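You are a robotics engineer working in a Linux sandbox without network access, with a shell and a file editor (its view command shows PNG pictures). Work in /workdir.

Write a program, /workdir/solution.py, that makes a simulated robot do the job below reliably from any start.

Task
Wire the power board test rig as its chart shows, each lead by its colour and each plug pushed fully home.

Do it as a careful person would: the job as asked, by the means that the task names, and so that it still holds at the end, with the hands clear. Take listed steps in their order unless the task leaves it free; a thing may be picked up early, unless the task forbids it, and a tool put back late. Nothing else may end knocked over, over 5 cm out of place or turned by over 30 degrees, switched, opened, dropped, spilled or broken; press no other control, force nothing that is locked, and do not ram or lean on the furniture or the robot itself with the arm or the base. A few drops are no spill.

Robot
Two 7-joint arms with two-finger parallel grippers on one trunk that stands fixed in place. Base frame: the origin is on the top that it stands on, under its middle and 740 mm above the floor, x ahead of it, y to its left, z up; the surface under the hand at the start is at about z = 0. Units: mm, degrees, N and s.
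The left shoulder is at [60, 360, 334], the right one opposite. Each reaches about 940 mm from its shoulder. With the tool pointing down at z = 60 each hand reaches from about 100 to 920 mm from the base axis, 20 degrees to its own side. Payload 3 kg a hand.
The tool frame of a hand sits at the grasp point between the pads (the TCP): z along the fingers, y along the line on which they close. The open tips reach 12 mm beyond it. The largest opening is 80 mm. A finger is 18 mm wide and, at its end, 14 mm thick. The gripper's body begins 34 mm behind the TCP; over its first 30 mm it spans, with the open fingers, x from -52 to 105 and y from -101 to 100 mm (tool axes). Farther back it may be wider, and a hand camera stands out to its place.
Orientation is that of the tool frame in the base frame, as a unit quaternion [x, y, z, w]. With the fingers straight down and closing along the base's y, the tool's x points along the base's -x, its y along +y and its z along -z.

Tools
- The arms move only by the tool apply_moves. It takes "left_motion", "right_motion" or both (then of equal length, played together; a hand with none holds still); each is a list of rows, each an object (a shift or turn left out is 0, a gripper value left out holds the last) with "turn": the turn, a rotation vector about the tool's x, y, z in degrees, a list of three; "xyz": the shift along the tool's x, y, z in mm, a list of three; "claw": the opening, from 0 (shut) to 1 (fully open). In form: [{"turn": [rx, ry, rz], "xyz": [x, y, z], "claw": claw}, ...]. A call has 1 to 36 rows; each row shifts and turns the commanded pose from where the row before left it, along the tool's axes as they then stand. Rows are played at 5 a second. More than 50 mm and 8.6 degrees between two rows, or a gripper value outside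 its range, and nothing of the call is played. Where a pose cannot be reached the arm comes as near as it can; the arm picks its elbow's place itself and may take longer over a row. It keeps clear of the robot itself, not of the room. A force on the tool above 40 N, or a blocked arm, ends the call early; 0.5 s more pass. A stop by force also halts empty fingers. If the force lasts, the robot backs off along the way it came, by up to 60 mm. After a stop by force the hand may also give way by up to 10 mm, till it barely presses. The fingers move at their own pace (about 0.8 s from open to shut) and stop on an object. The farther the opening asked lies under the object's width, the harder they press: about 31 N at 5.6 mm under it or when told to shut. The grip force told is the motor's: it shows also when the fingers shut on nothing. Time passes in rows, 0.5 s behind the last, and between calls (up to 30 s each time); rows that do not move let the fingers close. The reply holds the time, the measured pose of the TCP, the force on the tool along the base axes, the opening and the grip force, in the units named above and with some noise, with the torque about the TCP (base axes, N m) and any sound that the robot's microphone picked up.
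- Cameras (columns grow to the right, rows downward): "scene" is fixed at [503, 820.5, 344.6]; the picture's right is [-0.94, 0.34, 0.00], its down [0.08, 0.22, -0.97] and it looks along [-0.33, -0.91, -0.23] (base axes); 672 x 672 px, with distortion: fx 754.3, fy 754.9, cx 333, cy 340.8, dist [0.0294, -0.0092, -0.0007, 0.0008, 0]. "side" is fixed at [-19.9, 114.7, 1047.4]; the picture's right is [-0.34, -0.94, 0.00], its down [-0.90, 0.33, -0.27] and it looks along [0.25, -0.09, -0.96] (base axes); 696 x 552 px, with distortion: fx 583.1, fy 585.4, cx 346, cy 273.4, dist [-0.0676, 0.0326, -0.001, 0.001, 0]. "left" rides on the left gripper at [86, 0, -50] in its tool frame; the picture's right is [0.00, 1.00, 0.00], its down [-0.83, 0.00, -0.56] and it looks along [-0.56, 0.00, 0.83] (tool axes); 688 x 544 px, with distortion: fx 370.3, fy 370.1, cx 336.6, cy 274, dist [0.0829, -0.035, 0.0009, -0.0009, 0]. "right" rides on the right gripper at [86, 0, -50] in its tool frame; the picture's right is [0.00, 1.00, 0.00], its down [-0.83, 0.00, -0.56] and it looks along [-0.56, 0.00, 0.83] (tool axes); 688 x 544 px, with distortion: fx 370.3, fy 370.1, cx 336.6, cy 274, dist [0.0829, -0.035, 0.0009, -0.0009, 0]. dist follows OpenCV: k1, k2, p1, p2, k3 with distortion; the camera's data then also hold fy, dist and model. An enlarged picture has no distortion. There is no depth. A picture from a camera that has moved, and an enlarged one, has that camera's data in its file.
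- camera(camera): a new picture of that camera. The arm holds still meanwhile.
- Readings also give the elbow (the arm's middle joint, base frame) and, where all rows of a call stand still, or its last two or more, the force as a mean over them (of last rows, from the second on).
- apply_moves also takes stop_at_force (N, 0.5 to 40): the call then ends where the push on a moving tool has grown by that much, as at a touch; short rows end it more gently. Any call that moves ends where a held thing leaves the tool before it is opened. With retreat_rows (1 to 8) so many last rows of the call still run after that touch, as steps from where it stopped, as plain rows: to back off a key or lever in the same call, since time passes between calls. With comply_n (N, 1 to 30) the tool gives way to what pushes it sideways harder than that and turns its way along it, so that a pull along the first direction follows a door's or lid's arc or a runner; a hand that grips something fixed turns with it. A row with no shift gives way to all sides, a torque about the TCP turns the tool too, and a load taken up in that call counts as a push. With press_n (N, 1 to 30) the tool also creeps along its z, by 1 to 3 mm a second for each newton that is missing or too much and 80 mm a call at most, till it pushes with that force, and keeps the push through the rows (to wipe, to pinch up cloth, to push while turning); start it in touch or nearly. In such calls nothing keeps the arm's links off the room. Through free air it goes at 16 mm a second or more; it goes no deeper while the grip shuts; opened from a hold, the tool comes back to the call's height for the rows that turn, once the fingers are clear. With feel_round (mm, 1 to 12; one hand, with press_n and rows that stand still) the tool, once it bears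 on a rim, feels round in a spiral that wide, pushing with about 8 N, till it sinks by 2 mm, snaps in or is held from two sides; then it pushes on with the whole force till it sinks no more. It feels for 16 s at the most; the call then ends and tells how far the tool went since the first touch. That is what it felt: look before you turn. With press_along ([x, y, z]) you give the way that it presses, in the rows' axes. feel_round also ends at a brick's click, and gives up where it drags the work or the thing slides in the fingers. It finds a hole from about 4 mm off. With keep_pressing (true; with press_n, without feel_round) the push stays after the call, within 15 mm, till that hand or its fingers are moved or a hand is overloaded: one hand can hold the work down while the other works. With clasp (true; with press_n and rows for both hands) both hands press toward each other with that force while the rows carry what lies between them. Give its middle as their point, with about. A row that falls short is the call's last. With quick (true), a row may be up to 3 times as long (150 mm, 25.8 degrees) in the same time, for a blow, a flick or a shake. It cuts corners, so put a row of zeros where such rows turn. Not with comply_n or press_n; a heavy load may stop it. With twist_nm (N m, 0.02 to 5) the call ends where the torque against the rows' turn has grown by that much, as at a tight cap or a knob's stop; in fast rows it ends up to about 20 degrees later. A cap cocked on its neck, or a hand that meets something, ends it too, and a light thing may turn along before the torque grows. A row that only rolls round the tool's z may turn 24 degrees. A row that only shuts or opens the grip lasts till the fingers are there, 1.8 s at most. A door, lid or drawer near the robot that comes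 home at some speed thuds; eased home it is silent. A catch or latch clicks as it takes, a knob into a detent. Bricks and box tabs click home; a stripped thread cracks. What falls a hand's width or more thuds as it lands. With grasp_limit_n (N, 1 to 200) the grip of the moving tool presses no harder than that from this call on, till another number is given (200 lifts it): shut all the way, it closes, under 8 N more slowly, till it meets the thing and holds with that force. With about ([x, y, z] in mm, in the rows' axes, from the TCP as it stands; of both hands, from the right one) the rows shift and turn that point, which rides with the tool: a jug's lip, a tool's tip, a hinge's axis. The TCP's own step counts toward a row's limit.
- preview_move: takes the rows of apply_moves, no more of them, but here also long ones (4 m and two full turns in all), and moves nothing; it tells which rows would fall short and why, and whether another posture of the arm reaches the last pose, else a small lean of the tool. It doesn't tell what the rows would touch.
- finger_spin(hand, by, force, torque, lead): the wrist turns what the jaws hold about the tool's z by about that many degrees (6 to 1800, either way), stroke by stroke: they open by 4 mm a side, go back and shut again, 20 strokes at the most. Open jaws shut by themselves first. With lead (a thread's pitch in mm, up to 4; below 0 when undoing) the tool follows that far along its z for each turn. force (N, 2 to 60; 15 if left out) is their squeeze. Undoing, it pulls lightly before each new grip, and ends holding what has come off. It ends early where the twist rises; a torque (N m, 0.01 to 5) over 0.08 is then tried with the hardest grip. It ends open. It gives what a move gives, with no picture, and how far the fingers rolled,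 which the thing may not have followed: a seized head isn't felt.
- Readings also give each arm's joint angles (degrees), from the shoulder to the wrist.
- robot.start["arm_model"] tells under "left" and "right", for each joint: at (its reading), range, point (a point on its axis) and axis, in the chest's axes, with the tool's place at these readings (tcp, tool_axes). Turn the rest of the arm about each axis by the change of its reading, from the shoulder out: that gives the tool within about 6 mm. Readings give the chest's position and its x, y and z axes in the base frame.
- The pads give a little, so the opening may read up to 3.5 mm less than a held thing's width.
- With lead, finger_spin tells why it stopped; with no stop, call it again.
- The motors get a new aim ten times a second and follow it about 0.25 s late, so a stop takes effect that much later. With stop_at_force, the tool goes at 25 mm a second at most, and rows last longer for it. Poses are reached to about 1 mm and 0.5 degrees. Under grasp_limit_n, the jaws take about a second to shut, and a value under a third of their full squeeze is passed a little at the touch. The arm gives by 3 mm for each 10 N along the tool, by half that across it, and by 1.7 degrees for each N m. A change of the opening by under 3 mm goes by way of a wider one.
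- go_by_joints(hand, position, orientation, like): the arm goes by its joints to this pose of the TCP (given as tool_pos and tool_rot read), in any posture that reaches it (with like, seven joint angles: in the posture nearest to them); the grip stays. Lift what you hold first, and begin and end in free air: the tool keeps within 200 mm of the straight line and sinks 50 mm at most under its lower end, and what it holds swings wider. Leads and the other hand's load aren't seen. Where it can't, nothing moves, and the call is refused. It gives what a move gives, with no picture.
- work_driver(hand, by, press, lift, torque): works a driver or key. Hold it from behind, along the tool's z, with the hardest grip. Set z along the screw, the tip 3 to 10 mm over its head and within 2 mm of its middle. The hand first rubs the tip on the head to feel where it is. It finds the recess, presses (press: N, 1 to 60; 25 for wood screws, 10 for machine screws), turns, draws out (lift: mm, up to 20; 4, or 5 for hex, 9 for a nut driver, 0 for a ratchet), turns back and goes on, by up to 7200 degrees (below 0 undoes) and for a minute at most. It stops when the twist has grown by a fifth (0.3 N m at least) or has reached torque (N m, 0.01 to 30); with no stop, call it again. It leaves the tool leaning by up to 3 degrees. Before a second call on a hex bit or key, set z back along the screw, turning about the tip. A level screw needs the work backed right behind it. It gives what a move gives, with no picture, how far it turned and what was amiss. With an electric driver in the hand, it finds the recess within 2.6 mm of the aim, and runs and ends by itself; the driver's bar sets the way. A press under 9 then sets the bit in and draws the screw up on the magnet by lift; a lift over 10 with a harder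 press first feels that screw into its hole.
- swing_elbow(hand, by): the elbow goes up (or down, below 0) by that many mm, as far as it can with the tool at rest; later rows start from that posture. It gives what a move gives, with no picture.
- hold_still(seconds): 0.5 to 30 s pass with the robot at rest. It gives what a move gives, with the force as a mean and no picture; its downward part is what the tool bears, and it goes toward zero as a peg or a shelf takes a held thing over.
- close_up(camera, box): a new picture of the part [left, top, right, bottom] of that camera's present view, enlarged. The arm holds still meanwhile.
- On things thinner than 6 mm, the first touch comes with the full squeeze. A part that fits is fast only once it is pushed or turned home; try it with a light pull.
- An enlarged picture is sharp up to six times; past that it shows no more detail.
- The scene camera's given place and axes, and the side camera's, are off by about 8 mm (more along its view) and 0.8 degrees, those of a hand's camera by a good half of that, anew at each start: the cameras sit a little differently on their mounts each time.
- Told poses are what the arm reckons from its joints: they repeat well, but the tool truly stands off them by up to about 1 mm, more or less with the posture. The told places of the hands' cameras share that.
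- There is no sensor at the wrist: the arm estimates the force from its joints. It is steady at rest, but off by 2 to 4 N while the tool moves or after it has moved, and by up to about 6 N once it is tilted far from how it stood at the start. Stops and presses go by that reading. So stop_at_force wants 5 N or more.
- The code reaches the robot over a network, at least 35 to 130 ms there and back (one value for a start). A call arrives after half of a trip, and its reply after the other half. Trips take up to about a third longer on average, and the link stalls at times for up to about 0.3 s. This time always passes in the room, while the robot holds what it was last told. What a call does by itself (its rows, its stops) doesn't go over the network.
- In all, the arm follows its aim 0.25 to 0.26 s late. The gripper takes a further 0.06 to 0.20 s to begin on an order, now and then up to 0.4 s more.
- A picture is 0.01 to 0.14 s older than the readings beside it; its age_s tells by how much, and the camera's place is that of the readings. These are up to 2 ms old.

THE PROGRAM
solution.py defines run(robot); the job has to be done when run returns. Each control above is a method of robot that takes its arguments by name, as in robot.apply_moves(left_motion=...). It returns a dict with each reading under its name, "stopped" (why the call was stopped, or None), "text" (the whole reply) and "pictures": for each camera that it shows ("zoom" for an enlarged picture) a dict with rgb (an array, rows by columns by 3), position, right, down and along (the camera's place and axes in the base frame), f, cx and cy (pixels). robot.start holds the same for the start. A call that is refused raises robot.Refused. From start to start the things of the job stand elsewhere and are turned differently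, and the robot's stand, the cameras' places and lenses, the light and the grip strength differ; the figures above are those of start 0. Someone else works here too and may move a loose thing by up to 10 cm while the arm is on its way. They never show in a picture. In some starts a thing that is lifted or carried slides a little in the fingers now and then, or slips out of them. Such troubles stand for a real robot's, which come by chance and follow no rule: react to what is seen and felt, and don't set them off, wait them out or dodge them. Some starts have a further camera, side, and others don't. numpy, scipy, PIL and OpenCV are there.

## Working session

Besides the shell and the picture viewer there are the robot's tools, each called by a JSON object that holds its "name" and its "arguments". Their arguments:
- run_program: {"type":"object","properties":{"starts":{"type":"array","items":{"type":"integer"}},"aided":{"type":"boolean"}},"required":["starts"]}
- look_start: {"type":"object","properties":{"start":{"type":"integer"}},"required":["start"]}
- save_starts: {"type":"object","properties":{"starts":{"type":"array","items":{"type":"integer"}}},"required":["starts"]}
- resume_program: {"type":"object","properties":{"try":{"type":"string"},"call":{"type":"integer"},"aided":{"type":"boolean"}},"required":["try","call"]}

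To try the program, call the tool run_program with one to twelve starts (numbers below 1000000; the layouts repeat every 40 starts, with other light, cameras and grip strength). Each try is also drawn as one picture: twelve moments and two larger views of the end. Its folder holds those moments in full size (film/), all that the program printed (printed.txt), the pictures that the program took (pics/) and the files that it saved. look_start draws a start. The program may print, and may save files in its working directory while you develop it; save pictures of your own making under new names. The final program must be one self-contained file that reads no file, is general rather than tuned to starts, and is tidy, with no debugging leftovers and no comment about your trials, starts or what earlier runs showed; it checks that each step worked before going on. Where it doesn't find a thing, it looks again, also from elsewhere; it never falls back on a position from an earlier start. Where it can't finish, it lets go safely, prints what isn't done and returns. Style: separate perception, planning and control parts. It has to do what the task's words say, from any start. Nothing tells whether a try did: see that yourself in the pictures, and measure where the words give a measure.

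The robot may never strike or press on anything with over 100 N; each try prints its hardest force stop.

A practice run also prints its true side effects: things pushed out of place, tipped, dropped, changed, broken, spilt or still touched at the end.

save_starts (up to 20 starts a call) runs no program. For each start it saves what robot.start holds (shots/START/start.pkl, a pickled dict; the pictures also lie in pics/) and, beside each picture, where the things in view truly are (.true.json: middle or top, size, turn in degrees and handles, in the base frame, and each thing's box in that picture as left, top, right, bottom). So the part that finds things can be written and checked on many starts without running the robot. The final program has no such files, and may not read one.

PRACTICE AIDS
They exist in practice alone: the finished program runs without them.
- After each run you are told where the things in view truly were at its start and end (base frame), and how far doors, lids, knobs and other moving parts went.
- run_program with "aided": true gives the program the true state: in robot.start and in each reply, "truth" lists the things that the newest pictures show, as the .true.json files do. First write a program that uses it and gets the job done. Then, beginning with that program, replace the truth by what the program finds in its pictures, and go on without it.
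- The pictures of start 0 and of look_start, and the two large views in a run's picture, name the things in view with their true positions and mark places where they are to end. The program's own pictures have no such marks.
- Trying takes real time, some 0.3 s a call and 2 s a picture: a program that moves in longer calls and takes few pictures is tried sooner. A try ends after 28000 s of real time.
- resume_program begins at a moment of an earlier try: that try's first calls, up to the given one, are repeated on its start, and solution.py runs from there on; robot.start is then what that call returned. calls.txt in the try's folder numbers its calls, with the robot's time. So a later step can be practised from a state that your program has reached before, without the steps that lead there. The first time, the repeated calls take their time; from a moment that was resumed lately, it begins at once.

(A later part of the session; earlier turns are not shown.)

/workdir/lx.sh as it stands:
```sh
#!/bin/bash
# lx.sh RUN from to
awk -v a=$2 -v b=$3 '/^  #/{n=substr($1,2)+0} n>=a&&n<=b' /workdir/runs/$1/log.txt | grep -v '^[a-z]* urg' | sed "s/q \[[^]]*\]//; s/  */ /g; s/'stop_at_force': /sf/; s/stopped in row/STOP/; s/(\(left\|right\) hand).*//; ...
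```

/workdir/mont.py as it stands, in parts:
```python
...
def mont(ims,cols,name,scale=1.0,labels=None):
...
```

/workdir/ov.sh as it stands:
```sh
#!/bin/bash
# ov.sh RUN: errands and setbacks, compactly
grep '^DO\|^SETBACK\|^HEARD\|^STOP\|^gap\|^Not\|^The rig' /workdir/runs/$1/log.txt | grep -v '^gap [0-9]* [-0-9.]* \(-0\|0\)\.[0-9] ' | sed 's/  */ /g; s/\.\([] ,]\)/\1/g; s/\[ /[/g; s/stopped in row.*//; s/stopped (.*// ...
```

{"name": "run_program", "arguments": {"starts": [82,84,85,99,108,83,66,67,69,101,94,95]}}

```text
start 82: the program ran to its end; ended at 1864 s after 903 calls; force stops 0; side effects: none; picture: runs/047_start82/film.png
truly, at the start (base frame, mm): red test lead middle [46.0, 53.0, 2.0]; red banana plug middle [-6.0, 195.0, 6.0], turned 17.0 degrees; red banana plug middle [93.0, -92.0, 9.0], turned 159.0 degrees; yellow test lead middle [120.0, -13.0, 2.0]; yellow banana plug middle [150.0, 136.0, 6.0], turned -12.0 degrees; yellow banana plug middle [85.0, -160.0, 6.0], turned -15.0 degrees; black test lead middle [245.0, 15.0, 2.0]; black banana plug middle [233.0, 222.0, 6.0], turned 1.0 degrees; black banana plug middle [257.0, -192.0, 6.0], turned 1.0 degrees; blue test lead middle [128.0, -76.0, 3.0]; blue banana plug middle [89.0, 71.0, 6.0], turned 5.0 degrees; blue banana plug middle [165.0, -223.0, 6.0], turned 11.0 degrees; green test lead middle [207.0, -158.0, 2.0]; green banana plug middle [214.0, -7.0, 6.0], turned -8.0 degrees; green banana plug middle [199.0, -310.0, 6.0], turned -8.0 degrees; wiring chart middle [545.0, 37.0, 133.0], turned -91.0 degrees
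truly, at the end (base frame, mm): red test lead middle [275.0, 180.0, 102.0]; red banana plug middle [308.0, 232.0, 49.0], turned 0.0 degrees; red banana plug middle [308.0, 110.0, 49.0], turned -1.0 degrees; yellow test lead middle [280.0, 25.0, 51.0]; yellow banana plug middle [308.0, 66.0, 49.0], turned -137.0 degrees; yellow banana plug middle [308.0, -5.0, 49.0], turned 1.0 degrees; black test lead middle [290.0, 68.0, 57.0]; black banana plug middle [308.0, 188.0, 49.0], turned 180.0 degrees; black banana plug middle [308.0, -43.0, 49.0], turned 44.0 degrees; blue test lead middle [321.0, -144.0, 100.0]; blue banana plug middle [308.0, -190.0, 49.0], turned 137.0 degrees; blue banana plug middle [308.0, -81.0, 49.0], turned -134.0 degrees; green test lead middle [319.0, -168.0, 92.0]; green banana plug middle [308.0, -119.0, 49.0], turned 180.0 degrees; green banana plug middle [308.0, -234.0, 49.0], turned -93.0 degrees

start 84: the program ran to its end; ended at 2285 s after 1173 calls; force stops 2, the hardest at 40 N; side effects: none; picture: runs/047_start84/film.png
truly, at the start (base frame, mm): red test lead middle [69.0, -50.0, 2.0]; red banana plug middle [49.0, 100.0, 6.0], turned 3.0 degrees; red banana plug middle [90.0, -201.0, 6.0], turned 2.0 degrees; yellow test lead middle [133.0, 13.0, 2.0]; yellow banana plug middle [158.0, 163.0, 6.0], turned -14.0 degrees; yellow banana plug middle [109.0, -137.0, 6.0], turned -14.0 degrees; black test lead middle [211.0, -8.0, 3.0]; black banana plug middle [220.0, 193.0, 6.0], turned -20.0 degrees; black banana plug middle [238.0, -211.0, 6.0], turned 1.0 degrees; blue test lead middle [184.0, -167.0, 2.0]; blue banana plug middle [172.0, -15.0, 6.0], turned -1.0 degrees; blue banana plug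 middle [195.0, -318.0, 6.0], turned -1.0 degrees; green test lead middle [216.0, -93.0, 2.0]; green banana plug middle [241.0, 57.0, 6.0], turned -21.0 degrees; green banana plug middle [203.0, -244.0, 6.0], turned -11.0 degrees; wiring chart middle [551.0, -36.0, 133.0], turned -90.0 degrees
truly, at the end (base frame, mm): red test lead middle [260.0, 130.0, 84.0]; red banana plug middle [308.0, 182.0, 49.0], turned -96.0 degrees; red banana plug middle [308.0, 60.0, 49.0], turned -5.0 degrees; yellow test lead middle [267.0, -27.0, 95.0]; yellow banana plug middle [308.0, 16.0, 49.0], turned 180.0 degrees; yellow banana plug middle [308.0, -55.0, 49.0], turned 45.0 degrees; black test lead middle [343.0, 40.0, 93.0]; black banana plug middle [308.0, 138.0, 49.0], turned -166.0 degrees; black banana plug middle [308.0, -93.0, 50.0], turned 25.0 degrees; blue test lead middle [280.0, -170.0, 83.0]; blue banana plug middle [308.0, -131.0, 49.0], turned 180.0 degrees; blue banana plug middle [308.0, -240.0, 49.0], turned -179.0 degrees; green test lead middle [281.0, -222.0, 47.0]; green banana plug middle [308.0, -284.0, 49.0], turned 132.0 degrees; green banana plug middle [308.0, -169.0, 49.0], turned 1.0 degrees

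start 85: the program ran to its end; ended at 1431 s after 711 calls; force stops 2, the hardest at 40 N; side effects: none; picture: runs/047_start85/film.png
truly, at the start (base frame, mm): red test lead middle [140.0, 48.0, 2.0]; red banana plug middle [147.0, 200.0, 6.0], turned -8.0 degrees; red banana plug middle [133.0, -103.0, 6.0], turned -8.0 degrees; yellow test lead middle [190.0, 186.0, 2.0]; yellow banana plug middle [192.0, 338.0, 6.0], turned -6.0 degrees; yellow banana plug middle [189.0, 34.0, 6.0], turned -6.0 degrees; black test lead middle [246.0, 33.0, 2.0]; black banana plug middle [229.0, 239.0, 6.0], turned 2.0 degrees; black banana plug middle [264.0, -174.0, 6.0], turned 2.0 degrees; blue test lead middle [175.0, -123.0, 2.0]; blue banana plug middle [160.0, 28.0, 6.0], turned 1.0 degrees; blue banana plug middle [191.0, -275.0, 6.0], turned 1.0 degrees; green test lead middle [207.0, 11.0, 2.0]; green banana plug middle [224.0, 162.0, 6.0], turned -11.0 degrees; green banana plug middle [191.0, -140.0, 6.0], turned -11.0 degrees; wiring chart middle [548.0, 83.0, 133.0], turned -91.0 degrees
truly, at the end (base frame, mm): red test lead middle [278.0, 216.0, 117.0]; red banana plug middle [308.0, 282.0, 49.0], turned -90.0 degrees; red banana plug middle [308.0, 160.0, 49.0], turned 0.0 degrees; yellow test lead middle [275.0, 86.0, 73.0]; yellow banana plug middle [308.0, 116.0, 49.0], turned -90.0 degrees; yellow banana plug middle [308.0, 45.0, 49.0], turned 0.0 degrees; black test lead middle [279.0, 115.0, 54.0]; black banana plug middle [308.0, 238.0, 49.0], turned -180.0 degrees; black banana plug middle [308.0, 7.0, 49.0], turned 44.0 degrees; blue test lead middle [266.0, -94.0, 80.0]; blue banana plug middle [308.0, -31.0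, 49.0], turned 45.0 degrees; blue banana plug middle [308.0, -140.0, 50.0], turned -165.0 degrees; green test lead middle [305.0, -116.0, 86.0]; green banana plug middle [308.0, -69.0, 49.0], turned -179.0 degrees; green banana plug middle [308.0, -184.0, 50.0], turned -102.0 degrees

start 99: the program ran to its end; ended at 2659 s after 1318 calls; force stops 3, the hardest at 40 N; side effects: none; picture: runs/047_start99/film.png
truly, at the start (base frame, mm): red test lead middle [73.0, -4.0, 2.0]; red banana plug middle [88.0, 147.0, 6.0], turned -11.0 degrees; red banana plug middle [59.0, -156.0, 6.0], turned -11.0 degrees; yellow test lead middle [206.0, 67.0, 2.0]; yellow banana plug middle [218.0, 219.0, 6.0], turned -9.0 degrees; yellow banana plug middle [195.0, -84.0, 6.0], turned -9.0 degrees; black test lead middle [255.0, -10.0, 2.0]; black banana plug middle [256.0, 197.0, 6.0], turned -3.0 degrees; black banana plug middle [253.0, -217.0, 6.0], turned -3.0 degrees; blue test lead middle [169.0, -179.0, 2.0]; blue banana plug middle [140.0, -29.0, 6.0], turned 6.0 degrees; blue banana plug middle [199.0, -328.0, 6.0], turned 6.0 degrees; green test lead middle [177.0, -25.0, 2.0]; green banana plug middle [170.0, 127.0, 6.0], turned -2.0 degrees; green banana plug middle [185.0, -177.0, 6.0], turned -2.0 degrees; wiring chart middle [541.0, 0.0, 133.0], turned -90.0 degrees
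truly, at the end (base frame, mm): red test lead middle [330.0, 149.0, 103.0]; red banana plug middle [308.0, 232.0, 49.0], turned -169.0 degrees; red banana plug middle [308.0, 110.0, 49.0], turned 67.0 degrees; yellow test lead middle [276.0, 31.0, 78.0]; yellow banana plug middle [308.0, 66.0, 49.0], turned -136.0 degrees; yellow banana plug middle [308.0, -5.0, 49.0], turned 51.0 degrees; black test lead middle [283.0, 83.0, 47.0]; black banana plug middle [308.0, 188.0, 49.0], turned 179.0 degrees; black banana plug middle [308.0, -43.0, 49.0], turned -3.0 degrees; blue test lead middle [272.0, -126.0, 95.0]; blue banana plug middle [308.0, -81.0, 49.0], turned -134.0 degrees; blue banana plug middle [308.0, -190.0, 49.0], turned -133.0 degrees; green test lead middle [320.0, -161.0, 68.0]; green banana plug middle [308.0, -119.0, 49.0], turned -48.0 degrees; green banana plug middle [308.0, -234.0, 49.0], turned -100.0 degrees

start 108: the program ran to its end; ended at 1454 s after 696 calls; force stops 0; side effects: none; picture: runs/047_start108/film.png
truly, at the start (base frame, mm): red test lead middle [77.0, 29.0, 2.0]; red banana plug middle [47.0, 178.0, 6.0], turned 6.0 degrees; red banana plug middle [107.0, -120.0, 6.0], turned 6.0 degrees; yellow test lead middle [181.0, 113.0, 2.0]; yellow banana plug middle [189.0, 264.0, 6.0], turned -8.0 degrees; yellow banana plug middle [173.0, -39.0, 6.0], turned -8.0 degrees; black test lead middle [213.0, 21.0, 2.0]; black banana plug middle [231.0, 227.0, 6.0], turned -8.0 degrees; black banana plug middle [194.0, -185.0, 6.0], turned -8.0 degrees; blue test lead middle [163.0, -102.0, 2.0]; blue banana plug middle [162.0, 50.0, 6.0], turned -4.0 degrees; blue banana plug middle [165.0, -254.0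, 6.0], turned -4.0 degrees; green test lead middle [242.0, -64.0, 2.0]; green banana plug middle [227.0, 87.0, 6.0], turned 1.0 degrees; green banana plug middle [256.0, -216.0, 6.0], turned 0.0 degrees; wiring chart middle [539.0, 7.0, 133.0], turned -87.0 degrees
truly, at the end (base frame, mm): red test lead middle [300.0, 146.0, 77.0]; red banana plug middle [308.0, 232.0, 49.0], turned -178.0 degrees; red banana plug middle [308.0, 110.0, 49.0], turned 46.0 degrees; yellow test lead middle [274.0, 43.0, 72.0]; yellow banana plug middle [308.0, 66.0, 49.0], turned 180.0 degrees; yellow banana plug middle [308.0, -5.0, 49.0], turned 45.0 degrees; black test lead middle [299.0, 53.0, 72.0]; black banana plug middle [308.0, 188.0, 49.0], turned -179.0 degrees; black banana plug middle [308.0, -43.0, 49.0], turned 46.0 degrees; blue test lead middle [280.0, -135.0, 124.0]; blue banana plug middle [308.0, -81.0, 49.0], turned -135.0 degrees; blue banana plug middle [308.0, -190.0, 49.0], turned -134.0 degrees; green test lead middle [277.0, -163.0, 52.0]; green banana plug middle [308.0, -119.0, 49.0], turned 138.0 degrees; green banana plug middle [308.0, -234.0, 49.0], turned -1.0 degrees

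start 83: the program ran to its end; ended at 1589 s after 791 calls; force stops 1, the hardest at 40 N; side effects: none; picture: runs/047_start83/film.png
truly, at the start (base frame, mm): red test lead middle [158.0, 56.0, 4.0]; red banana plug middle [118.0, 189.0, 6.0], turned -171.0 degrees; red banana plug middle [269.0, 28.0, 16.0], turned 125.0 degrees; yellow test lead middle [221.0, 95.0, 2.0]; yellow banana plug middle [224.0, 247.0, 6.0], turned -6.0 degrees; yellow banana plug middle [218.0, -57.0, 6.0], turned -6.0 degrees; black test lead middle [256.0, -8.0, 2.0]; black banana plug middle [273.0, 198.0, 6.0], turned -7.0 degrees; black banana plug middle [239.0, -214.0, 6.0], turned -7.0 degrees; blue test lead middle [172.0, -79.0, 7.0]; blue banana plug middle [155.0, 71.0, 6.0], turned -165.0 degrees; blue banana plug middle [200.0, -228.0, 6.0], turned 14.0 degrees; green test lead middle [260.0, -126.0, 2.0]; green banana plug middle [277.0, 25.0, 6.0], turned -54.0 degrees; green banana plug middle [243.0, -277.0, 6.0], turned -11.0 degrees; wiring chart middle [598.0, -9.0, 133.0], turned -89.0 degrees
truly, at the end (base frame, mm): red test lead middle [346.0, 165.0, 84.0]; red banana plug middle [358.0, 232.0, 49.0], turned 93.0 degrees; red banana plug middle [358.0, 110.0, 49.0], turned 136.0 degrees; yellow test lead middle [324.0, 38.0, 108.0]; yellow banana plug middle [358.0, 66.0, 49.0], turned 89.0 degrees; yellow banana plug middle [358.0, -5.0, 49.0], turned 46.0 degrees; black test lead middle [384.0, 63.0, 81.0]; black banana plug middle [358.0, 188.0, 49.0], turned -179.0 degrees; black banana plug middle [358.0, -43.0, 49.0], turned 43.0 degrees; blue test lead middle [316.0, -123.0, 82.0]; blue banana plug middle [358.0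, -81.0, 49.0], turned 179.0 degrees; blue banana plug middle [358.0, -190.0, 50.0], turned 39.0 degrees; green test lead middle [387.0, -174.0, 90.0]; green banana plug middle [358.0, -119.0, 49.0], turned -180.0 degrees; green banana plug middle [358.0, -234.0, 49.0], turned 2.0 degrees

start 66: the program ran to its end; ended at 1992 s after 1071 calls; force stops 1, the hardest at 40 N; side effects: none; picture: runs/047_start66/film.png
truly, at the start (base frame, mm): red test lead middle [133.0, 57.0, 2.0]; red banana plug middle [124.0, 209.0, 6.0], turned -2.0 degrees; red banana plug middle [143.0, -94.0, 6.0], turned -2.0 degrees; yellow test lead middle [211.0, 21.0, 2.0]; yellow banana plug middle [235.0, 171.0, 6.0], turned -14.0 degrees; yellow banana plug middle [188.0, -129.0, 6.0], turned -14.0 degrees; black test lead middle [293.0, 54.0, 2.0]; black banana plug middle [289.0, 261.0, 6.0], turned -1.0 degrees; black banana plug middle [297.0, -153.0, 6.0], turned -1.0 degrees; blue test lead middle [170.0, -60.0, 2.0]; blue banana plug middle [152.0, 91.0, 6.0], turned 2.0 degrees; blue banana plug middle [187.0, -211.0, 6.0], turned 2.0 degrees; green test lead middle [245.0, -147.0, 2.0]; green banana plug middle [277.0, 2.0, 6.0], turned -17.0 degrees; green banana plug middle [213.0, -296.0, 6.0], turned -17.0 degrees; wiring chart middle [586.0, -14.0, 133.0], turned -92.0 degrees
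truly, at the end (base frame, mm): red test lead middle [321.0, 161.0, 87.0]; red banana plug middle [358.0, 232.0, 49.0], turned -179.0 degrees; red banana plug middle [358.0, 110.0, 49.0], turned 46.0 degrees; yellow test lead middle [346.0, -357.0, 6.0]; yellow banana plug middle [389.0, -322.0, 6.0], turned 162.0 degrees; yellow banana plug middle [426.0, -393.0, 6.0], turned 35.0 degrees; black test lead middle [331.0, 29.0, 85.0]; black banana plug middle [358.0, 188.0, 50.0], turned -170.0 degrees; black banana plug middle [358.0, -43.0, 50.0], turned -4.0 degrees; blue test lead middle [367.0, -149.0, 106.0]; blue banana plug middle [358.0, -81.0, 49.0], turned -180.0 degrees; blue banana plug middle [358.0, -190.0, 49.0], turned -6.0 degrees; green test lead middle [339.0, -147.0, 95.0]; green banana plug middle [358.0, -234.0, 49.0], turned -133.0 degrees; green banana plug middle [358.0, -119.0, 49.0], turned 44.0 degrees

start 67: the program ran to its end; ended at 2285 s after 1086 calls; force stops 1, the hardest at 40 N; side effects: none; picture: runs/047_start67/film.png
truly, at the start (base frame, mm): red test lead middle [138.0, 3.0, 2.0]; red banana plug middle [145.0, 155.0, 6.0], turned -8.0 degrees; red banana plug middle [130.0, -148.0, 6.0], turned -8.0 degrees; yellow test lead middle [222.0, -43.0, 2.0]; yellow banana plug middle [208.0, 108.0, 6.0], turned 0.0 degrees; yellow banana plug middle [236.0, -194.0, 6.0], turned 0.0 degrees; black test lead middle [261.0, -96.0, 2.0]; black banana plug middle [279.0, 110.0, 6.0], turned -8.0 degrees; black banana plug middle [242.0, -302.0, 6.0], turned -8.0 degrees; blue test lead middle [194.0, -180.0, 2.0]; blue banana plug middle [191.0, -28.0, 6.0], turned -4.0 degrees; blue banana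 plug middle [198.0, -332.0, 6.0], turned -4.0 degrees; green test lead middle [313.0, -208.0, 2.0]; green banana plug middle [285.0, -59.0, 6.0], turned 6.0 degrees; green banana plug middle [340.0, -358.0, 6.0], turned 5.0 degrees; wiring chart middle [593.0, 13.0, 133.0], turned -88.0 degrees
truly, at the end (base frame, mm): red test lead middle [329.0, 118.0, 120.0]; red banana plug middle [358.0, 182.0, 49.0], turned -180.0 degrees; red banana plug middle [358.0, 60.0, 49.0], turned 46.0 degrees; yellow test lead middle [349.0, -1.0, 79.0]; yellow banana plug middle [358.0, 16.0, 49.0], turned 180.0 degrees; yellow banana plug middle [358.0, -55.0, 49.0], turned 46.0 degrees; black test lead middle [405.0, 14.0, 90.0]; black banana plug middle [358.0, 138.0, 49.0], turned -179.0 degrees; black banana plug middle [358.0, -93.0, 49.0], turned 0.0 degrees; blue test lead middle [326.0, -180.0, 62.0]; blue banana plug middle [358.0, -131.0, 49.0], turned 133.0 degrees; blue banana plug middle [358.0, -240.0, 49.0], turned -45.0 degrees; green test lead middle [319.0, -213.0, 68.0]; green banana plug middle [358.0, -169.0, 49.0], turned 133.0 degrees; green banana plug middle [358.0, -284.0, 50.0], turned -12.0 degrees

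start 69: the program ran to its end; ended at 2050 s after 1063 calls; force stops 1, the hardest at 40 N; side effects: none; picture: runs/047_start69/film.png
truly, at the start (base frame, mm): red test lead middle [161.0, -117.0, 2.0]; red banana plug middle [176.0, 34.0, 6.0], turned -11.0 degrees; red banana plug middle [145.0, -269.0, 6.0], turned -11.0 degrees; yellow test lead middle [233.0, 25.0, 2.0]; yellow banana plug middle [241.0, 177.0, 6.0], turned -8.0 degrees; yellow banana plug middle [226.0, -127.0, 6.0], turned -8.0 degrees; black test lead middle [283.0, -48.0, 4.0]; black banana plug middle [308.0, 156.0, 6.0], turned -4.0 degrees; black banana plug middle [226.0, -247.0, 6.0], turned -28.0 degrees; blue test lead middle [261.0, -101.0, 2.0]; blue banana plug middle [281.0, 49.0, 6.0], turned -14.0 degrees; blue banana plug middle [244.0, -252.0, 6.0], turned -12.0 degrees; green test lead middle [291.0, -180.0, 2.0]; green banana plug middle [284.0, -28.0, 6.0], turned -5.0 degrees; green banana plug middle [308.0, -330.0, 6.0], turned 0.0 degrees; wiring chart middle [592.0, -86.0, 133.0], turned -88.0 degrees
truly, at the end (base frame, mm): red test lead middle [355.0, 85.0, 80.0]; red banana plug middle [358.0, 132.0, 50.0], turned 164.0 degrees; red banana plug middle [358.0, 10.0, 49.0], turned 37.0 degrees; yellow test lead middle [326.0, -56.0, 49.0]; yellow banana plug middle [358.0, -34.0, 49.0], turned 90.0 degrees; yellow banana plug middle [358.0, -105.0, 49.0], turned -1.0 degrees; black test lead middle [335.0, -57.0, 65.0]; black banana plug middle [358.0, 88.0, 49.0], turned 0.0 degrees; black banana plug middle [358.0, -143.0, 49.0], turned -135.0 degrees; blue test lead middle [353.0, -206.0, 77.0]; blue banana plug middle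 [358.0, -181.0, 49.0], turned -141.0 degrees; blue banana plug middle [358.0, -290.0, 49.0], turned -97.0 degrees; green test lead middle [328.0, -269.0, 113.0]; green banana plug middle [358.0, -334.0, 49.0], turned -135.0 degrees; green banana plug middle [358.0, -219.0, 49.0], turned -135.0 degrees

start 101: the program ran to its end; ended at 1349 s after 678 calls; force stops 0; side effects: none; picture: runs/047_start101/film.png
truly, at the start (base frame, mm): red test lead middle [116.0, 75.0, 2.0]; red banana plug middle [137.0, 225.0, 6.0], turned -13.0 degrees; red banana plug middle [96.0, -76.0, 6.0], turned -13.0 degrees; yellow test lead middle [214.0, 73.0, 2.0]; yellow banana plug middle [243.0, 223.0, 6.0], turned -16.0 degrees; yellow banana plug middle [182.0, -75.0, 6.0], turned -16.0 degrees; black test lead middle [297.0, 61.0, 2.0]; black banana plug middle [300.0, 268.0, 6.0], turned -3.0 degrees; black banana plug middle [294.0, -146.0, 6.0], turned -3.0 degrees; blue test lead middle [223.0, -12.0, 3.0]; blue banana plug middle [208.0, 139.0, 6.0], turned -58.0 degrees; blue banana plug middle [236.0, -164.0, 6.0], turned -82.0 degrees; green test lead middle [237.0, -92.0, 2.0]; green banana plug middle [267.0, 57.0, 6.0], turned -16.0 degrees; green banana plug middle [209.0, -242.0, 6.0], turned -16.0 degrees; wiring chart middle [602.0, -17.0, 133.0], turned -90.0 degrees
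truly, at the end (base frame, mm): red test lead middle [335.0, 175.0, 125.0]; red banana plug middle [358.0, 232.0, 50.0], turned 135.0 degrees; red banana plug middle [358.0, 110.0, 49.0], turned 1.0 degrees; yellow test lead middle [359.0, 57.0, 97.0]; yellow banana plug middle [358.0, 66.0, 49.0], turned 179.0 degrees; yellow banana plug middle [358.0, -5.0, 49.0], turned 0.0 degrees; black test lead middle [384.0, 50.0, 70.0]; black banana plug middle [358.0, 188.0, 49.0], turned -179.0 degrees; black banana plug middle [358.0, -43.0, 49.0], turned -3.0 degrees; blue test lead middle [355.0, -120.0, 85.0]; blue banana plug middle [358.0, -81.0, 49.0], turned -180.0 degrees; blue banana plug middle [358.0, -190.0, 50.0], turned -92.0 degrees; green test lead middle [328.0, -169.0, 117.0]; green banana plug middle [358.0, -234.0, 50.0], turned -135.0 degrees; green banana plug middle [358.0, -119.0, 49.0], turned -90.0 degrees

start 94: the program ran to its end; ended at 1453 s after 701 calls; force stops 0; side effects: none; picture: runs/047_start94/film.png
truly, at the start (base frame, mm): red test lead middle [146.0, 35.0, 4.0]; red banana plug middle [113.0, 183.0, 6.0], turned 7.0 degrees; red banana plug middle [196.0, -108.0, 6.0], turned -62.0 degrees; yellow test lead middle [237.0, 106.0, 2.0]; yellow banana plug middle [242.0, 258.0, 6.0], turned -7.0 degrees; yellow banana plug middle [232.0, -46.0, 6.0], turned -7.0 degrees; black test lead middle [307.0, -44.0, 2.0]; black banana plug middle [309.0, 163.0, 6.0], turned -3.0 degrees; black banana plug middle [304.0, -251.0, 6.0], turned -3.0 degrees; blue test lead middle [166.0, -59.0, 2.0]; blue banana plug middle [155.0, 93.0, 6.0], turned 0.0 degrees; blue banana plug middle [176.0, -210.0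, 6.0], turned 0.0 degrees; green test lead middle [251.0, -138.0, 2.0]; green banana plug middle [283.0, 11.0, 6.0], turned -17.0 degrees; green banana plug middle [219.0, -286.0, 6.0], turned -17.0 degrees; wiring chart middle [593.0, 30.0, 133.0], turned -90.0 degrees
truly, at the end (base frame, mm): red test lead middle [336.0, 171.0, 128.0]; red banana plug middle [358.0, 232.0, 49.0], turned 180.0 degrees; red banana plug middle [358.0, 110.0, 49.0], turned -43.0 degrees; yellow test lead middle [354.0, 59.0, 90.0]; yellow banana plug middle [358.0, 66.0, 49.0], turned 180.0 degrees; yellow banana plug middle [358.0, -5.0, 49.0], turned -44.0 degrees; black test lead middle [340.0, 46.0, 69.0]; black banana plug middle [358.0, 188.0, 50.0], turned -170.0 degrees; black banana plug middle [358.0, -43.0, 49.0], turned 0.0 degrees; blue test lead middle [330.0, -133.0, 124.0]; blue banana plug middle [358.0, -81.0, 49.0], turned -180.0 degrees; blue banana plug middle [358.0, -190.0, 49.0], turned 1.0 degrees; green test lead middle [385.0, -181.0, 108.0]; green banana plug middle [358.0, -119.0, 49.0], turned -179.0 degrees; green banana plug middle [358.0, -234.0, 50.0], turned -96.0 degrees

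start 95: the program ran to its end; ended at 1803 s after 1028 calls; force stops 0; side effects: none; picture: runs/047_start95/film.png
truly, at the start (base frame, mm): red test lead middle [189.0, 54.0, 3.0]; red banana plug middle [208.0, 205.0, 6.0], turned -12.0 degrees; red banana plug middle [177.0, -97.0, 6.0], turned -87.0 degrees; yellow test lead middle [165.0, -102.0, 2.0]; yellow banana plug middle [213.0, 42.0, 6.0], turned -24.0 degrees; yellow banana plug middle [120.0, -247.0, 6.0], turned -19.0 degrees; black test lead middle [291.0, -46.0, 2.0]; black banana plug middle [273.0, 160.0, 6.0], turned 2.0 degrees; black banana plug middle [309.0, -252.0, 6.0], turned 3.0 degrees; blue test lead middle [180.0, -232.0, 3.0]; blue banana plug middle [116.0, -94.0, 6.0], turned -59.0 degrees; blue banana plug middle [234.0, -374.0, 6.0], turned 13.0 degrees; green test lead middle [287.0, -182.0, 2.0]; green banana plug middle [268.0, -32.0, 6.0], turned 2.0 degrees; green banana plug middle [305.0, -333.0, 6.0], turned 2.0 degrees; wiring chart middle [596.0, -160.0, 133.0], turned -91.0 degrees
truly, at the end (base frame, mm): red test lead middle [358.0, 69.0, 127.0]; red banana plug middle [358.0, 132.0, 49.0], turned 180.0 degrees; red banana plug middle [358.0, 10.0, 49.0], turned 46.0 degrees; yellow test lead middle [328.0, -66.0, 89.0]; yellow banana plug middle [358.0, -34.0, 49.0], turned -180.0 degrees; yellow banana plug middle [358.0, -105.0, 49.0], turned 47.0 degrees; black test lead middle [350.0, -29.0, 64.0]; black banana plug middle [358.0, 88.0, 49.0], turned -178.0 degrees; black banana plug middle [358.0, -143.0, 49.0], turned -5.0 degrees; blue test lead middle [322.0, -214.0, 85.0]; blue banana plug middle [358.0, -290.0,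 49.0], turned 135.0 degrees; blue banana plug middle [358.0, -181.0, 49.0], turned 1.0 degrees; green test lead middle [441.0, 43.0, 51.0]; green banana plug middle [402.0, -1.0, 48.0], turned 32.0 degrees; green banana plug middle [476.0, 144.0, 6.0], turned 4.0 degrees
```

```bash
cd /workdir; ./ov.sh 047_start66 | grep -v look_from; echo; ./ov.sh 047_start95 | grep -v look_from
```

```text
43 black plug left 0.96 [295 -162] s 5 at [295 -140 13 90 0] to [288 -43 71 180 -10]
85 black plug right 0.96 [282 285] s 1 at [282 262 13 -90 0] to [288 189 71 -180 -10]
128 green drag left 1.03 [211 -305] at [226 -219 12 70 0] to [245 -110 18 70 0]
STOP 139 
154 green drag right 0.50 [315 117] at [274 9 12 35 0] to [194 9 18 35 0]
191 blue plug left 0.78 [189 -219] s 8 at [185 -195 15 100 10] to [289 -190 79 180 -10]
234 blue drag left 0.90 [174 -39] at [230 -84 12 140 0] to [258 -94 18 140 0]
258 blue plug right 0.84 [202 -47] s 6 at [216 -64 13 -50 0] to [288 -81 71 -180 -10]
302 red plug right 0.74 [125 219] s 0 at [125 195 15 -90 10] to [289 233 79 -180 -10]
344 red plug left 0.52 [187 64] s 2 at [201 81 13 50 0] to [288 111 71 180 -10]
389 green plug left 0.56 [229 -184] s 7 at [221 -163 13 110 0] to [288 -119 71 180 -10]
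431 green plug left 0.88 [282 81] s 9 at [282 59 13 -90 0] to [288 -233 71 180 -10]
  ! 453 plug_in>carry the left hand fell short of its aim
468 green plug left 0.59 [284 52] s 9 at [284 30 13 -90 0] to [288 -233 71 180 -10]
  ! 488 plug_in>carry the left hand fell short of its aim
503 green rake right 0.30 [294 38] at [312 26 13 180 0] to [246 26 13 180 0]
  ! 515 rake the right hand was 
536 yellow plug left 0.83 [184 -140] s 4 at [188 -118 13 80 0] to [288 -4 71 180 -10]
602 yellow drag right 0.12 [254 199] at [256 185 12 315 0] to [242 106 18 315 0]
HEARD 629 pop
gap 661 -4.0 None 0.99 []
704 green plug left -0.00 [286 33] s 9 at [279 13 15 -110 -10] to [289 -233 72 180 -20]
  ! 715 plug_in>pick_up>roomy_grasp the left hand has too little room there
751 green drag left -0.27 [286 35] at [295 -12 14 150 15] to [267 -22 20 150 15]
776 green plug left 0.62 [266 25] s 9 at [263 4 15 -100 -10] to [289 -233 72 180 -20]
HEARD 815 thud, thud
  ! 841 choose no loose plug can be got at
gap 867 -4.0 None 0.74 []
gap 871 -4.0 None 0.98 []
  ! 926 choose no loose plug can be got at
gap 952 -4.0 None 0.74 []
gap 956 -4.0 None 0.98 []
  ! 1011 choose no loose plug can be got at
gap 1037 -4.0 None 0.75 []
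gap 1041 -4.0 None 0.98 []
Not done: the yellow plug of socket 4 from the left is not in; the yellow plug of socket 5 from the left is not in.

43 black drag left 0.49 [314 -259] at [301 -134 12 90 0] to [261 -64 18 90 0]
71 black plug right 0.63 [280 237] s 1 at [276 215 13 -100 0] to [288 89 71 -180 -10]
113 black plug left 0.42 [303 -187] s 5 at [295 -165 13 110 0] to [288 -142 71 180 -10]
156 green drag left 0.66 [308 -344] at [299 -299 12 110 0] to [289 -245 18 110 0]
183 green plug left 0.67 [257 28] s 7 at [265 7 13 -70 0] to [288 -218 71 180 -10]
228 green drag left 0.41 [322 -239] at [298 -155 12 350 0] to [194 -117 18 350 0]
  ! 237 drag>find_hold the green lead is not where it was seen
249 green rake left 0.52 [330 -289] at [322 -276 16 180 20] to [295 -276 16 180 20]
275 red drag right 0.41 [176 -108] at [191 88 12 90 0] to [233 52 18 90 0]
  ! 289 drag the right hand was 
305 red plug right 0.76 [220 178] s 0 at [228 157 13 -70 0] to [288 134 71 -180 -10]
347 red plug left 0.62 [202 -49] s 2 at [214 -30 13 60 0] to [288 11 71 180 -10]
402 yellow plug right 0.88 [214 52] s 3 at [210 32 15 -100 -10] to [290 -33 72 -180 -20]
445 yellow drag left 0.86 [169 -176] at [229 -126 12 30 0] to [244 -100 18 30 0]
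471 yellow plug left 0.61 [176 -140] s 4 at [197 -132 13 20 0] to [288 -104 71 180 -10]
539 blue drag right 0.08 [234 -380] at [184 -164 15 290 -30] to [256 -39 21 290 -30]
564 blue plug left 0.56 [247 -256] s 6 at [251 -234 13 80 0] to [288 -180 71 180 -10]
606 blue plug left 0.79 [200 -9] s 8 at [215 -26 13 -50 0] to [288 -289 71 180 -10]
670 green unplug left -0.45 [358 -218] s 7 at [358 -218 70 180 -6] to [259 90 43 180 6]
HEARD 676 pop
HEARD 717 thud, thud
gap 740 -219.0 None 1.00 []
771 green drag left -0.61 [285 424] at [276 424 15 180 -30] to [302 281 21 180 -30]
  ! 779 drag>roomy_grasp the left hand has too little room there
  ! 810 choose no loose plug can be got at
gap 860 -219.0 None 1.00 []
  ! 891 choose no loose plug can be got at
gap 941 -219.0 None 1.00 []
  ! 972 choose no loose plug can be got at
gap 1022 -219.0 None 1.00 []
Not done: the green plug of socket 8 from the left is not in; the green plug of socket 10 from the left is not in.
```

```bash
cd /workdir && ./lx.sh 047_start95 670 722 | grep -v "hold_\|camera" | cut -c1-100; echo; ./lx.sh 047_start66 618 634 | grep -v "hold_\|camera" | cut -c1-100; echo;  ./lx.sh 047_start66 786 817 | grep -v "hold_\|camera" | cut -c1-100
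```

```text
 #670 go_by l 0 [489.9, 329.8, 539.5] F [-0.9, 0.6, 0.5] w 19.8
DO 670 green unplug left m -0.45/0.00 plug [ 358. -218.] s 7 at [ 358. -218. 70. 180. -6.] to [259. 
 #671 l 1 [489.6, 329.6, 539.4] F [-1.2, 0.9, 0.6] w 19.8
 #672 go_by l 0 [525.2, 48.9, 405.8] F [0.1, 4.6, 3.1] w 19.8
 #673 go_by l 0 [328.1, -218.3, 225.0] F [0.6, 2.1, 1.8] w 19.8
 #674 l 24 {sf18.0} [358.1, -218.5, 70.3] F [-2.1, 0.5, 1.1] w 19.8
 #675 l 2 {'grasp_limit_n': 200.0} [357.9, -218.6, 70.3] F [-1.6, 0.9, 0.6] w 10.6
 #676 l 10 [357.9, -217.5, 110.5] F [-1.0, 2.0, -0.4] w 10.6 pop
HEARD 676 pop
 #677 l 8 {sf18.0} [278.3, -217.3, 110.0] F [0.6, 1.0, 0.5] w 10.6
 #678 l 32 {sf18.0} [232.8, 88.7, 87.8] F [-0.4, 2.1, -0.6] w 10.6
 #679 l 6 {sf18.0} [258.8, 90.5, 55.1] F [0.3, 1.3, 1.4] w 10.6
 #680 l 13 {sf5} [259.0, 89.8, 42.9] F [-1.5, 1.2, 1.2] w 10.6 STOP 10 
 #681 l 2 {'grasp_limit_n': 10.0} [259.4, 90.3, 42.6] F [-1.6, 0.1, 1.2] w 11.0
 #682 l 21 {sf18.0} [228.4, 90.1, 16.6] F [1.2, 0.3, 4.5] w 11.0
 #683 l 1 [227.9, 90.2, 15.8] F [-1.3, 0.2, 0.6] w 69.9
 #684 l 5 {sf9.0} [227.8, 39.9, 20.6] F [-1.9, 1.6, 1.2] w 70.3
 #685 l 2 {sf9.0} [205.8, 40.2, 25.8] F [1.3, 0.3, 0.3] w 69.9
 #686 l 11 {sf9.0} [204.9, 40.1, 156.2] F [-0.1, 0.1, -1.1] w 69.9
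 #687 l 2 {'grasp_limit_n': 10.0} [204.9, 40.1, 155.8] F [-0.3, 0.8, 1.5] w 0.0
 #688 l 1 [204.8, 40.2, 155.7] F [-0.6, 0.9, 1.0] w 20.1
 #689 l 16 {sf9.0} [204.6, 40.2, 340.5] F [-1.7, 2.2, -0.9] w 20.1
 #690 l 1 [204.5, 40.3, 340.2] F [-1.7, 1.8, -0.7] w 20.1
 #691 go_by l 0 [489.7, 330.2, 540.4] F [-0.9, 1.6, -0.1] w 20.1
 #692 go_by r 0 [207.6, 133.8, 258.8] F [0.5, 0.5, 1.5] w 19.8
 #695 close_up right
gap 695 134.0 0.0 0.93 []
 #696 go_by r 0 [207.4, 90.0, 259.6] F [0.1, 1.0, -0.3] w 19.8
 #699 close_up right
gap 699 90.0 -0.2 0.92 []
 #700 go_by r 0 [207.4, 11.8, 258.7] F [0.6, 1.7, 1.8] w 19.8
 #703 close_up right
gap 703 12.0 0.2 0.82 []
 #704 go_by r 0 [234.9, 81.9, 275.7] F [0.8, 0.0, -1.3] w 19.8
 #707 close_up right
gap 707 12.0 -0.4 0.84 []
 #708 go_by r 0 [235.1, -58.8, 275.7] F [0.6, 1.8, 1.0] w 19.8
 #711 close_up right
gap 711 12.0 0.0 0.77 []
 #712 go_by r 0 [264.8, 11.9, 288.7] F [-0.3, -0.1, -0.2] w 19.8
 #715 close_up right
gap 715 12.0 -0.6 0.82 []
 #716 go_by r 0 [489.8, -330.1, 540.0] F [0.9, -0.5, -0.2] w 19.8
 #717 go_by l 0 [206.7, -33.8, 258.5] F [-0.6, 1.6, 0.9] w 20.1 thud, thud
HEARD 717 thud, thud
 #720 close_up left
gap 720 -33.0 -0.4 0.89 []
 #721 go_by l 0 [206.0, -104.5, 259.0] F [-1.8, 2.0, 2.2] w 20.1

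 #618 r 1 {sf9.0} [240.1, 105.5, 26.8] F [-1.5, -0.1, 1.0] w 19.8
 #619 r 1 [240.2, 105.6, 26.7] F [-2.2, 0.5, 1.6] w 70.1
 #620 r 27 {sf9.0} [241.4, 105.7, 240.6] F [-0.4, -1.0, -1.7] w 70.1 STOP 20 
 #621 r 1 [241.2, 106.3, 240.2] F [0.1, -2.0, -2.6] w 19.8
 #622 r 17 {sf9.0} [243.9, 102.9, 41.1] F [-0.9, -0.9, 3.3] w 19.8
 #623 r 5 {sf9.0} [184.4, 102.8, 41.2] F [0.6, -1.1, 1.8] w 19.8
 #624 r 2 {sf9.0} [184.4, 102.8, 26.0] F [-1.0, -1.2, 2.6] w 19.8
 #625 r 27 {sf9.0} [184.8, 102.9, 227.8] F [-0.1, -1.9, -3.0] w 19.8 STOP 19 
 #626 r 1 [184.4, 103.8, 227.5] F [0.9, -2.1, -5.1] w 19.8
 #627 r 3 {sf9.0} [184.1, 103.6, 199.5] F [-1.7, -0.4, 1.5] w 19.8
 #628 r 6 {sf9.0} [254.1, 102.6, 199.1] F [-1.9, -0.1, 2.2] w 19.8
 #629 r 12 {sf9.0} [253.7, 102.6, 247.1] F [-2.2, -1.8, 1.6] w 19.8 pop STOP 5 
HEARD 629 pop
 #630 r 1 [253.5, 102.7, 245.9] F [-2.7, -2.1, 2.5] w 19.8
 #631 r 3 {sf9.0} [253.4, 101.9, 215.6] F [-1.4, -0.7, 3.4] w 19.8
 #632 r 6 {sf9.0} [323.3, 101.7, 215.6] F [-1.9, -2.1, 2.4] w 19.8
 #633 r 11 {sf9.0} [323.2, 103.5, 339.8] F [-1.6, -1.4, 0.2] w 19.8
 #634 r 1 [323.2, 103.4, 339.5] F [-1.4, -1.4, 0.4] w 19.8

fit [268.1 25.6 5.5] [26.5 96.4 0. ] 0.76 
 #788 l 10 {sf14} [261.8, 5.9, 32.2] F [-1.7, 0.3, 1.0] w 17.3
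 #789 l 6 {sf14} [262.2, 5.6, 16.2] F [-0.5, 1.0, 7.7] w 17.2
 #790 l 2 {'grasp_limit_n': 200.0} [262.9, 5.6, 16.3] F [-0.1, 0.9, 8.3] w 10.8
 #791 l 5 {sf18.0} [262.6, 6.0, 64.2] F [-2.3, -0.1, 0.1] w 10.8
 #792 l 15 {sf18.0} [265.7, -19.2, 106.1] F [1.5, 0.2, 0.8] w 10.8
 #793 l 23 {sf18.0} [251.6, -245.0, 122.4] F [2.0, 3.7, -0.3] w 10.8
 #794 l 7 {sf18.0} [290.8, -233.6, 74.0] F [-1.6, -0.6, 1.1] w 10.8
 #795 l 4 {sf18.0} [290.7, -232.8, 39.2] F [0.1, 0.3, 1.2] w 10.8
 #796 l 18 {sf5} [305.1, -233.6, 39.3] F [-2.3, 0.0, 0.2] w 10.8 STOP 13 
slid -2.0
 #797 l 2 {'grasp_limit_n': 10.0} [305.1, -233.6, 39.3] F [-2.2, 0.1, -0.1] w 11.1
 #798 l 34 {sf18.0} [344.3, -232.4, 84.1] F [-1.9, 0.1, -1.2] w 11.1
 #799 l 2 {'grasp_limit_n': 200.0} [344.3, -232.3, 84.1] F [-0.8, 0.0, -0.1] w 10.8
 #800 l 10 {sf13} [367.0, -233.8, 99.5] F [-0.3, -0.3, 0.8] w 10.8
 #801 l 3 {'press_n': 20, 'feel_round': 6} [362.7, -233.8, 70.5] F [-0.2, 2.0, 2.9] w 10.8 snap STOP
insert [-4.4 -0.4 -9.4] ok
 #802 l 1 [362.8, -233.8, 70.5] F [-0.2, 1.3, 1.9] w 16.8
 #803 l 2 {sf18.0} [358.5, -233.3, 70.6] F [-0.5, -0.9, 1.5] w 16.8
 #804 l 2 {'grasp_limit_n': 200.0} [358.5, -233.3, 70.6] F [-0.3, -0.4, 0.6] w 10.8
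 #805 l 11 {sf24} [358.7, -234.3, 70.6] F [-0.6, 0.9, 1.9] w 10.9 STOP 9 
 #806 l 1 [358.7, -233.3, 70.6] F [0.1, 1.6, 1.4] w 19.9
 #807 l 2 {sf9.0} [378.3, -233.3, 70.1] F [-1.8, 1.3, 1.3] w 19.9
push [19.9 0.2 -0.3]
 #808 l 1 [378.8, -233.1, 70.2] F [-1.8, 0.5, 1.0] w 19.9
 #809 l 20 {sf9.0} [378.2, -233.8, 299.3] F [0.1, -0.7, 1.6] w 19.9
 #810 l 1 [378.3, -233.7, 299.4] F [-0.1, -0.3, 2.3] w 19.9
 #811 go_by l 0 [207.6, -149.8, 258.7] F [0.1, 1.5, 3.1] w 19.9
 #814 close_up left
gap 814 -233.0 -0.4 0.97 []
CHECKPOINT 814 [0, 1, 2, 5, 6, 7, 8, 9] t 1741.2 cpu 124
 #815 go_by l 0 [295.3, -180.1, 289.5] F [-1.3, 0.4, -0.2] w 19.9 thud, thud
HEARD 815 thud, thud
```

```bash
cd /workdir && ./lx.sh 047_start66 600 620 | cut -c1-100; ./lx.sh 047_start66 634 704 | grep "camera\|close_up" | tr '\n' ' '; ls runs/047_start66/film runs/047_start95/film; cat mont.py load.py | head -40
```

```text
 #600 hold_ r 0 [489.9, -329.6, 540.3] F [-2.2, -0.8, 0.6] w 20.5
 #601 camera left
 #602 go_by l 0 [490.4, 330.8, 539.9] F [-1.5, 0.9, 3.5] w 20.0
DO 602 yellow drag right m 0.12/0.72 plug [254. 199.] s None at [256. 185. 12. 315. 0.] to [242. 106
 #603 r 1 [489.9, -329.7, 540.2] F [-1.9, 0.3, -0.1] w 16.5
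 #604 go_by r 0 [437.9, -33.2, 392.3] F [-2.1, -2.0, 2.3] w 16.5
 #605 go_by r 0 [199.4, 128.0, 224.7] F [-1.4, -0.9, 2.3] w 16.5
 #606 hold_ r 0 [199.2, 128.0, 224.8] F [-1.8, -1.0, 2.3] w 16.5
 #607 camera right
 #608 r 3 [257.0, 184.8, 225.0] F [-2.2, -2.3, 1.6] w 16.5
 #609 r 9 {sf18.0} [255.8, 185.7, 97.2] F [-2.5, -1.0, 0.5] w 16.5
 #610 hold_ r 0 [255.9, 185.6, 97.4] F [-2.3, -0.9, 0.1] w 16.5
 #611 camera right
rod [254.1 184.4 5.5] 100 [-2. -0.3 0. ] 0.95
 #612 r 1 [255.9, 185.6, 97.3] F [-2.4, -0.8, 0.0] w 37.5
 #613 r 10 {sf14} [254.1, 184.0, 29.4] F [-1.1, -1.4, 2.7] w 37.5
 #614 r 6 {sf14} [253.8, 185.0, 12.4] F [-1.5, -0.4, 3.3] w 37.5
 #615 r 2 {'grasp_limit_n': 200.0} [253.8, 185.0, 12.4] F [-1.6, -0.4, 2.8] w 10.8
 #616 r 12 {sf12} [240.3, 105.6, 19.1] F [-1.4, -0.9, 3.0] w 10.8
 #617 r 1 [240.2, 105.6, 19.1] F [-1.2, -1.0, 2.9] w 19.8
 #618 r 1 {sf9.0} [240.1, 105.5, 26.8] F [-1.5, -0.1, 1.0] w 19.8
 #619 r 1 [240.2, 105.6, 26.7] F [-2.2, 0.5, 1.6] w 70.1
 #620 r 27 {sf9.0} [241.4, 105.7, 240.6] F [-0.4, -1.0, -1.7] w 70.1 STOP 20 
 #639 camera right  #640 close_up right  #643 camera right  #644 close_up right  #647 camera right  #648 close_up right  #651 camera right  #652 close_up right  #655 camera right  #656 close_up right  #660 camera left  #661 close_up left  #664 camera left  #665 close_up left  #668 camera left  #669 close_up left  #672 camera left  #673 close_up left  #676 camera left  #677 close_up left  #680 camera left  #683 camera left  #688 camera left  #693 camera left  #696 camera left  #700 camera left  #703 camera left runs/047_start66/film:
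00_0s.png
01_49s.png
02_113s.png
03_171s.png
04_284s.png
05_457s.png
06_725s.png
07_952s.png
08_1173s.png
09_1376s.png
10_1697s.png
11_1992s.png

runs/047_start95/film:
00_0s.png
01_49s.png
02_100s.png
03_163s.png
04_271s.png
05_431s.png
06_603s.png
07_834s.png
08_1027s.png
09_1276s.png
10_1500s.png
11_1803s.png
import pickle,sys,numpy as np,cv2
def mont(ims,cols,name,scale=1.0,labels=None):
    h=max(i.shape[0] for i in ims);w=max(i.shape[1] for i in ims)
    rows=(len(ims)+cols-1)//cols
    M=np.zeros((rows*h,cols*w,3),np.uint8)
    for k,i in enumerate(ims):
        i=i.copy()
        if labels: cv2.putText(i,str(labels[k]),(5,25),0,0.9,(255,0,255),2)
        M[k//cols*h:k//cols*h+i.shape[0],k%cols*w:k%cols*w+i.shape[1]]=i
    if scale!=1: M=cv2.resize(M,None,fx=scale,fy=scale,interpolation=cv2.INTER_AREA)
    cv2.imwrite(name,M[...,::-1])
if __name__=='__main__':
    D=[pickle.load(open(f'shots/{s}/start.pkl','rb')) for s in range(30)]
    for s,d in enumerate(D):
        print(s,list(d['pictures']),d['left_tool_pos'],d['right_tool_pos'],d['left_tool_rot'],d['chest position'],d['pictures']['scene']['position'],d['pictures']['scene']['rgb'].shape,d['pictures']['left']['rgb'].shape,d['pictures']['left']['f'], d['pictures'].get('side',{}).get('position'))
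    for j in range(0,30,6):
        mont([d['pictures']['side']['rgb'] for d in D[j:j+6]],3,f'v/side{j}.png',labels=range(j,j+6))
        mont([d['pictures']['scene']['rgb'] for d in D[j:j+6]],3,f'v/scene{j}.png',labels=range(j,j+6))
import glob,pickle,time,sys
for f in sorted(glob.glob('/workdir/src/[a-z]_*.py')): exec(compile(open(f).read(),f,'exec'))
np.set_printoptions(precision=2, suppress=True, linewidth=190)
def load_arms(s=0):
    st=pickle.load(open(f'/workdir/shots/{s}/start.pkl','rb'))
    return {h:Arm(h,st) for h in HANDS}
SY=np.array([232.3,188.2,110,65.8,-5.3,-43.4,-81.4,-119.5,-190.5,-234.6])
def mksock(x,dy): return np.c_[np.full(10,x),SY+dy,np.full(10,42.3)]
def why(room,arm,q,in_transit=False):
    q=np.atleast_2d(q); c,r=arm.spheres(q); wanted=np.full(len(r),30.0); wanted[HAND]=20 if in_transit else 6
    nm=['up']*5+['elb']*2+['fore']*6+['wr']*7+['body']*27+['box']*4+['cam']*2+['fing']*8
    T={}
    f=((room.furniture_distance(c,in_transit)-r)/wanted)[0]; T['furn:'+nm[f.argmin()]]=f.min()
    g=((trunk_distance(c)-r)[0]-6)/24; T['trunk:'+nm[g.argmin()]]=g.min()
    for o in room.arms.values():
        g=((o.base_distance(c)-r)[0]-6)/24
        if o is arm: g[:FOREARM.start]=9
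        T[('own' if o is arm else 'other')+'base:'+nm[g.argmin()]]=g.min()
        if o is not arm:
            oc,orr=o.spheres(room.resting[o.name]); g=(sphere_gaps(c,r,oc[0],orr)[0]-16)/24; T['otherarm:'+nm[g.argmin()]]=g.min()
    T['self']=(room.robot_gaps(arm,c,r).min()-6)/24+1e-6
    m=np.minimum(q-arm.limits[:,0],arm.limits[:,1]-q)[0]/10; T['j%d'%(m.argmin()+1)]=m.min()
```

```bash
cd /workdir && cat > t37.py <<'EOF'
import pickle,sys
from mont import mont
ims=[];lab=[]
for a in sys.argv[1:]:
    d,n=a.split(':'); p=pickle.load(open(f'runs/{d}/p{n}.pkl','rb'))['pictures']
    ims.append(list(p.values())[0]['rgb']); lab.append(a[-8:])
mont(ims,3,'v/a.png',labels=lab,scale=0.85)
EOF
python3 t37.py 047_start66:611 047_start66:639 047_start66:655 047_start66:660 047_start66:703 047_start95:719
```

```text
(no output)
```

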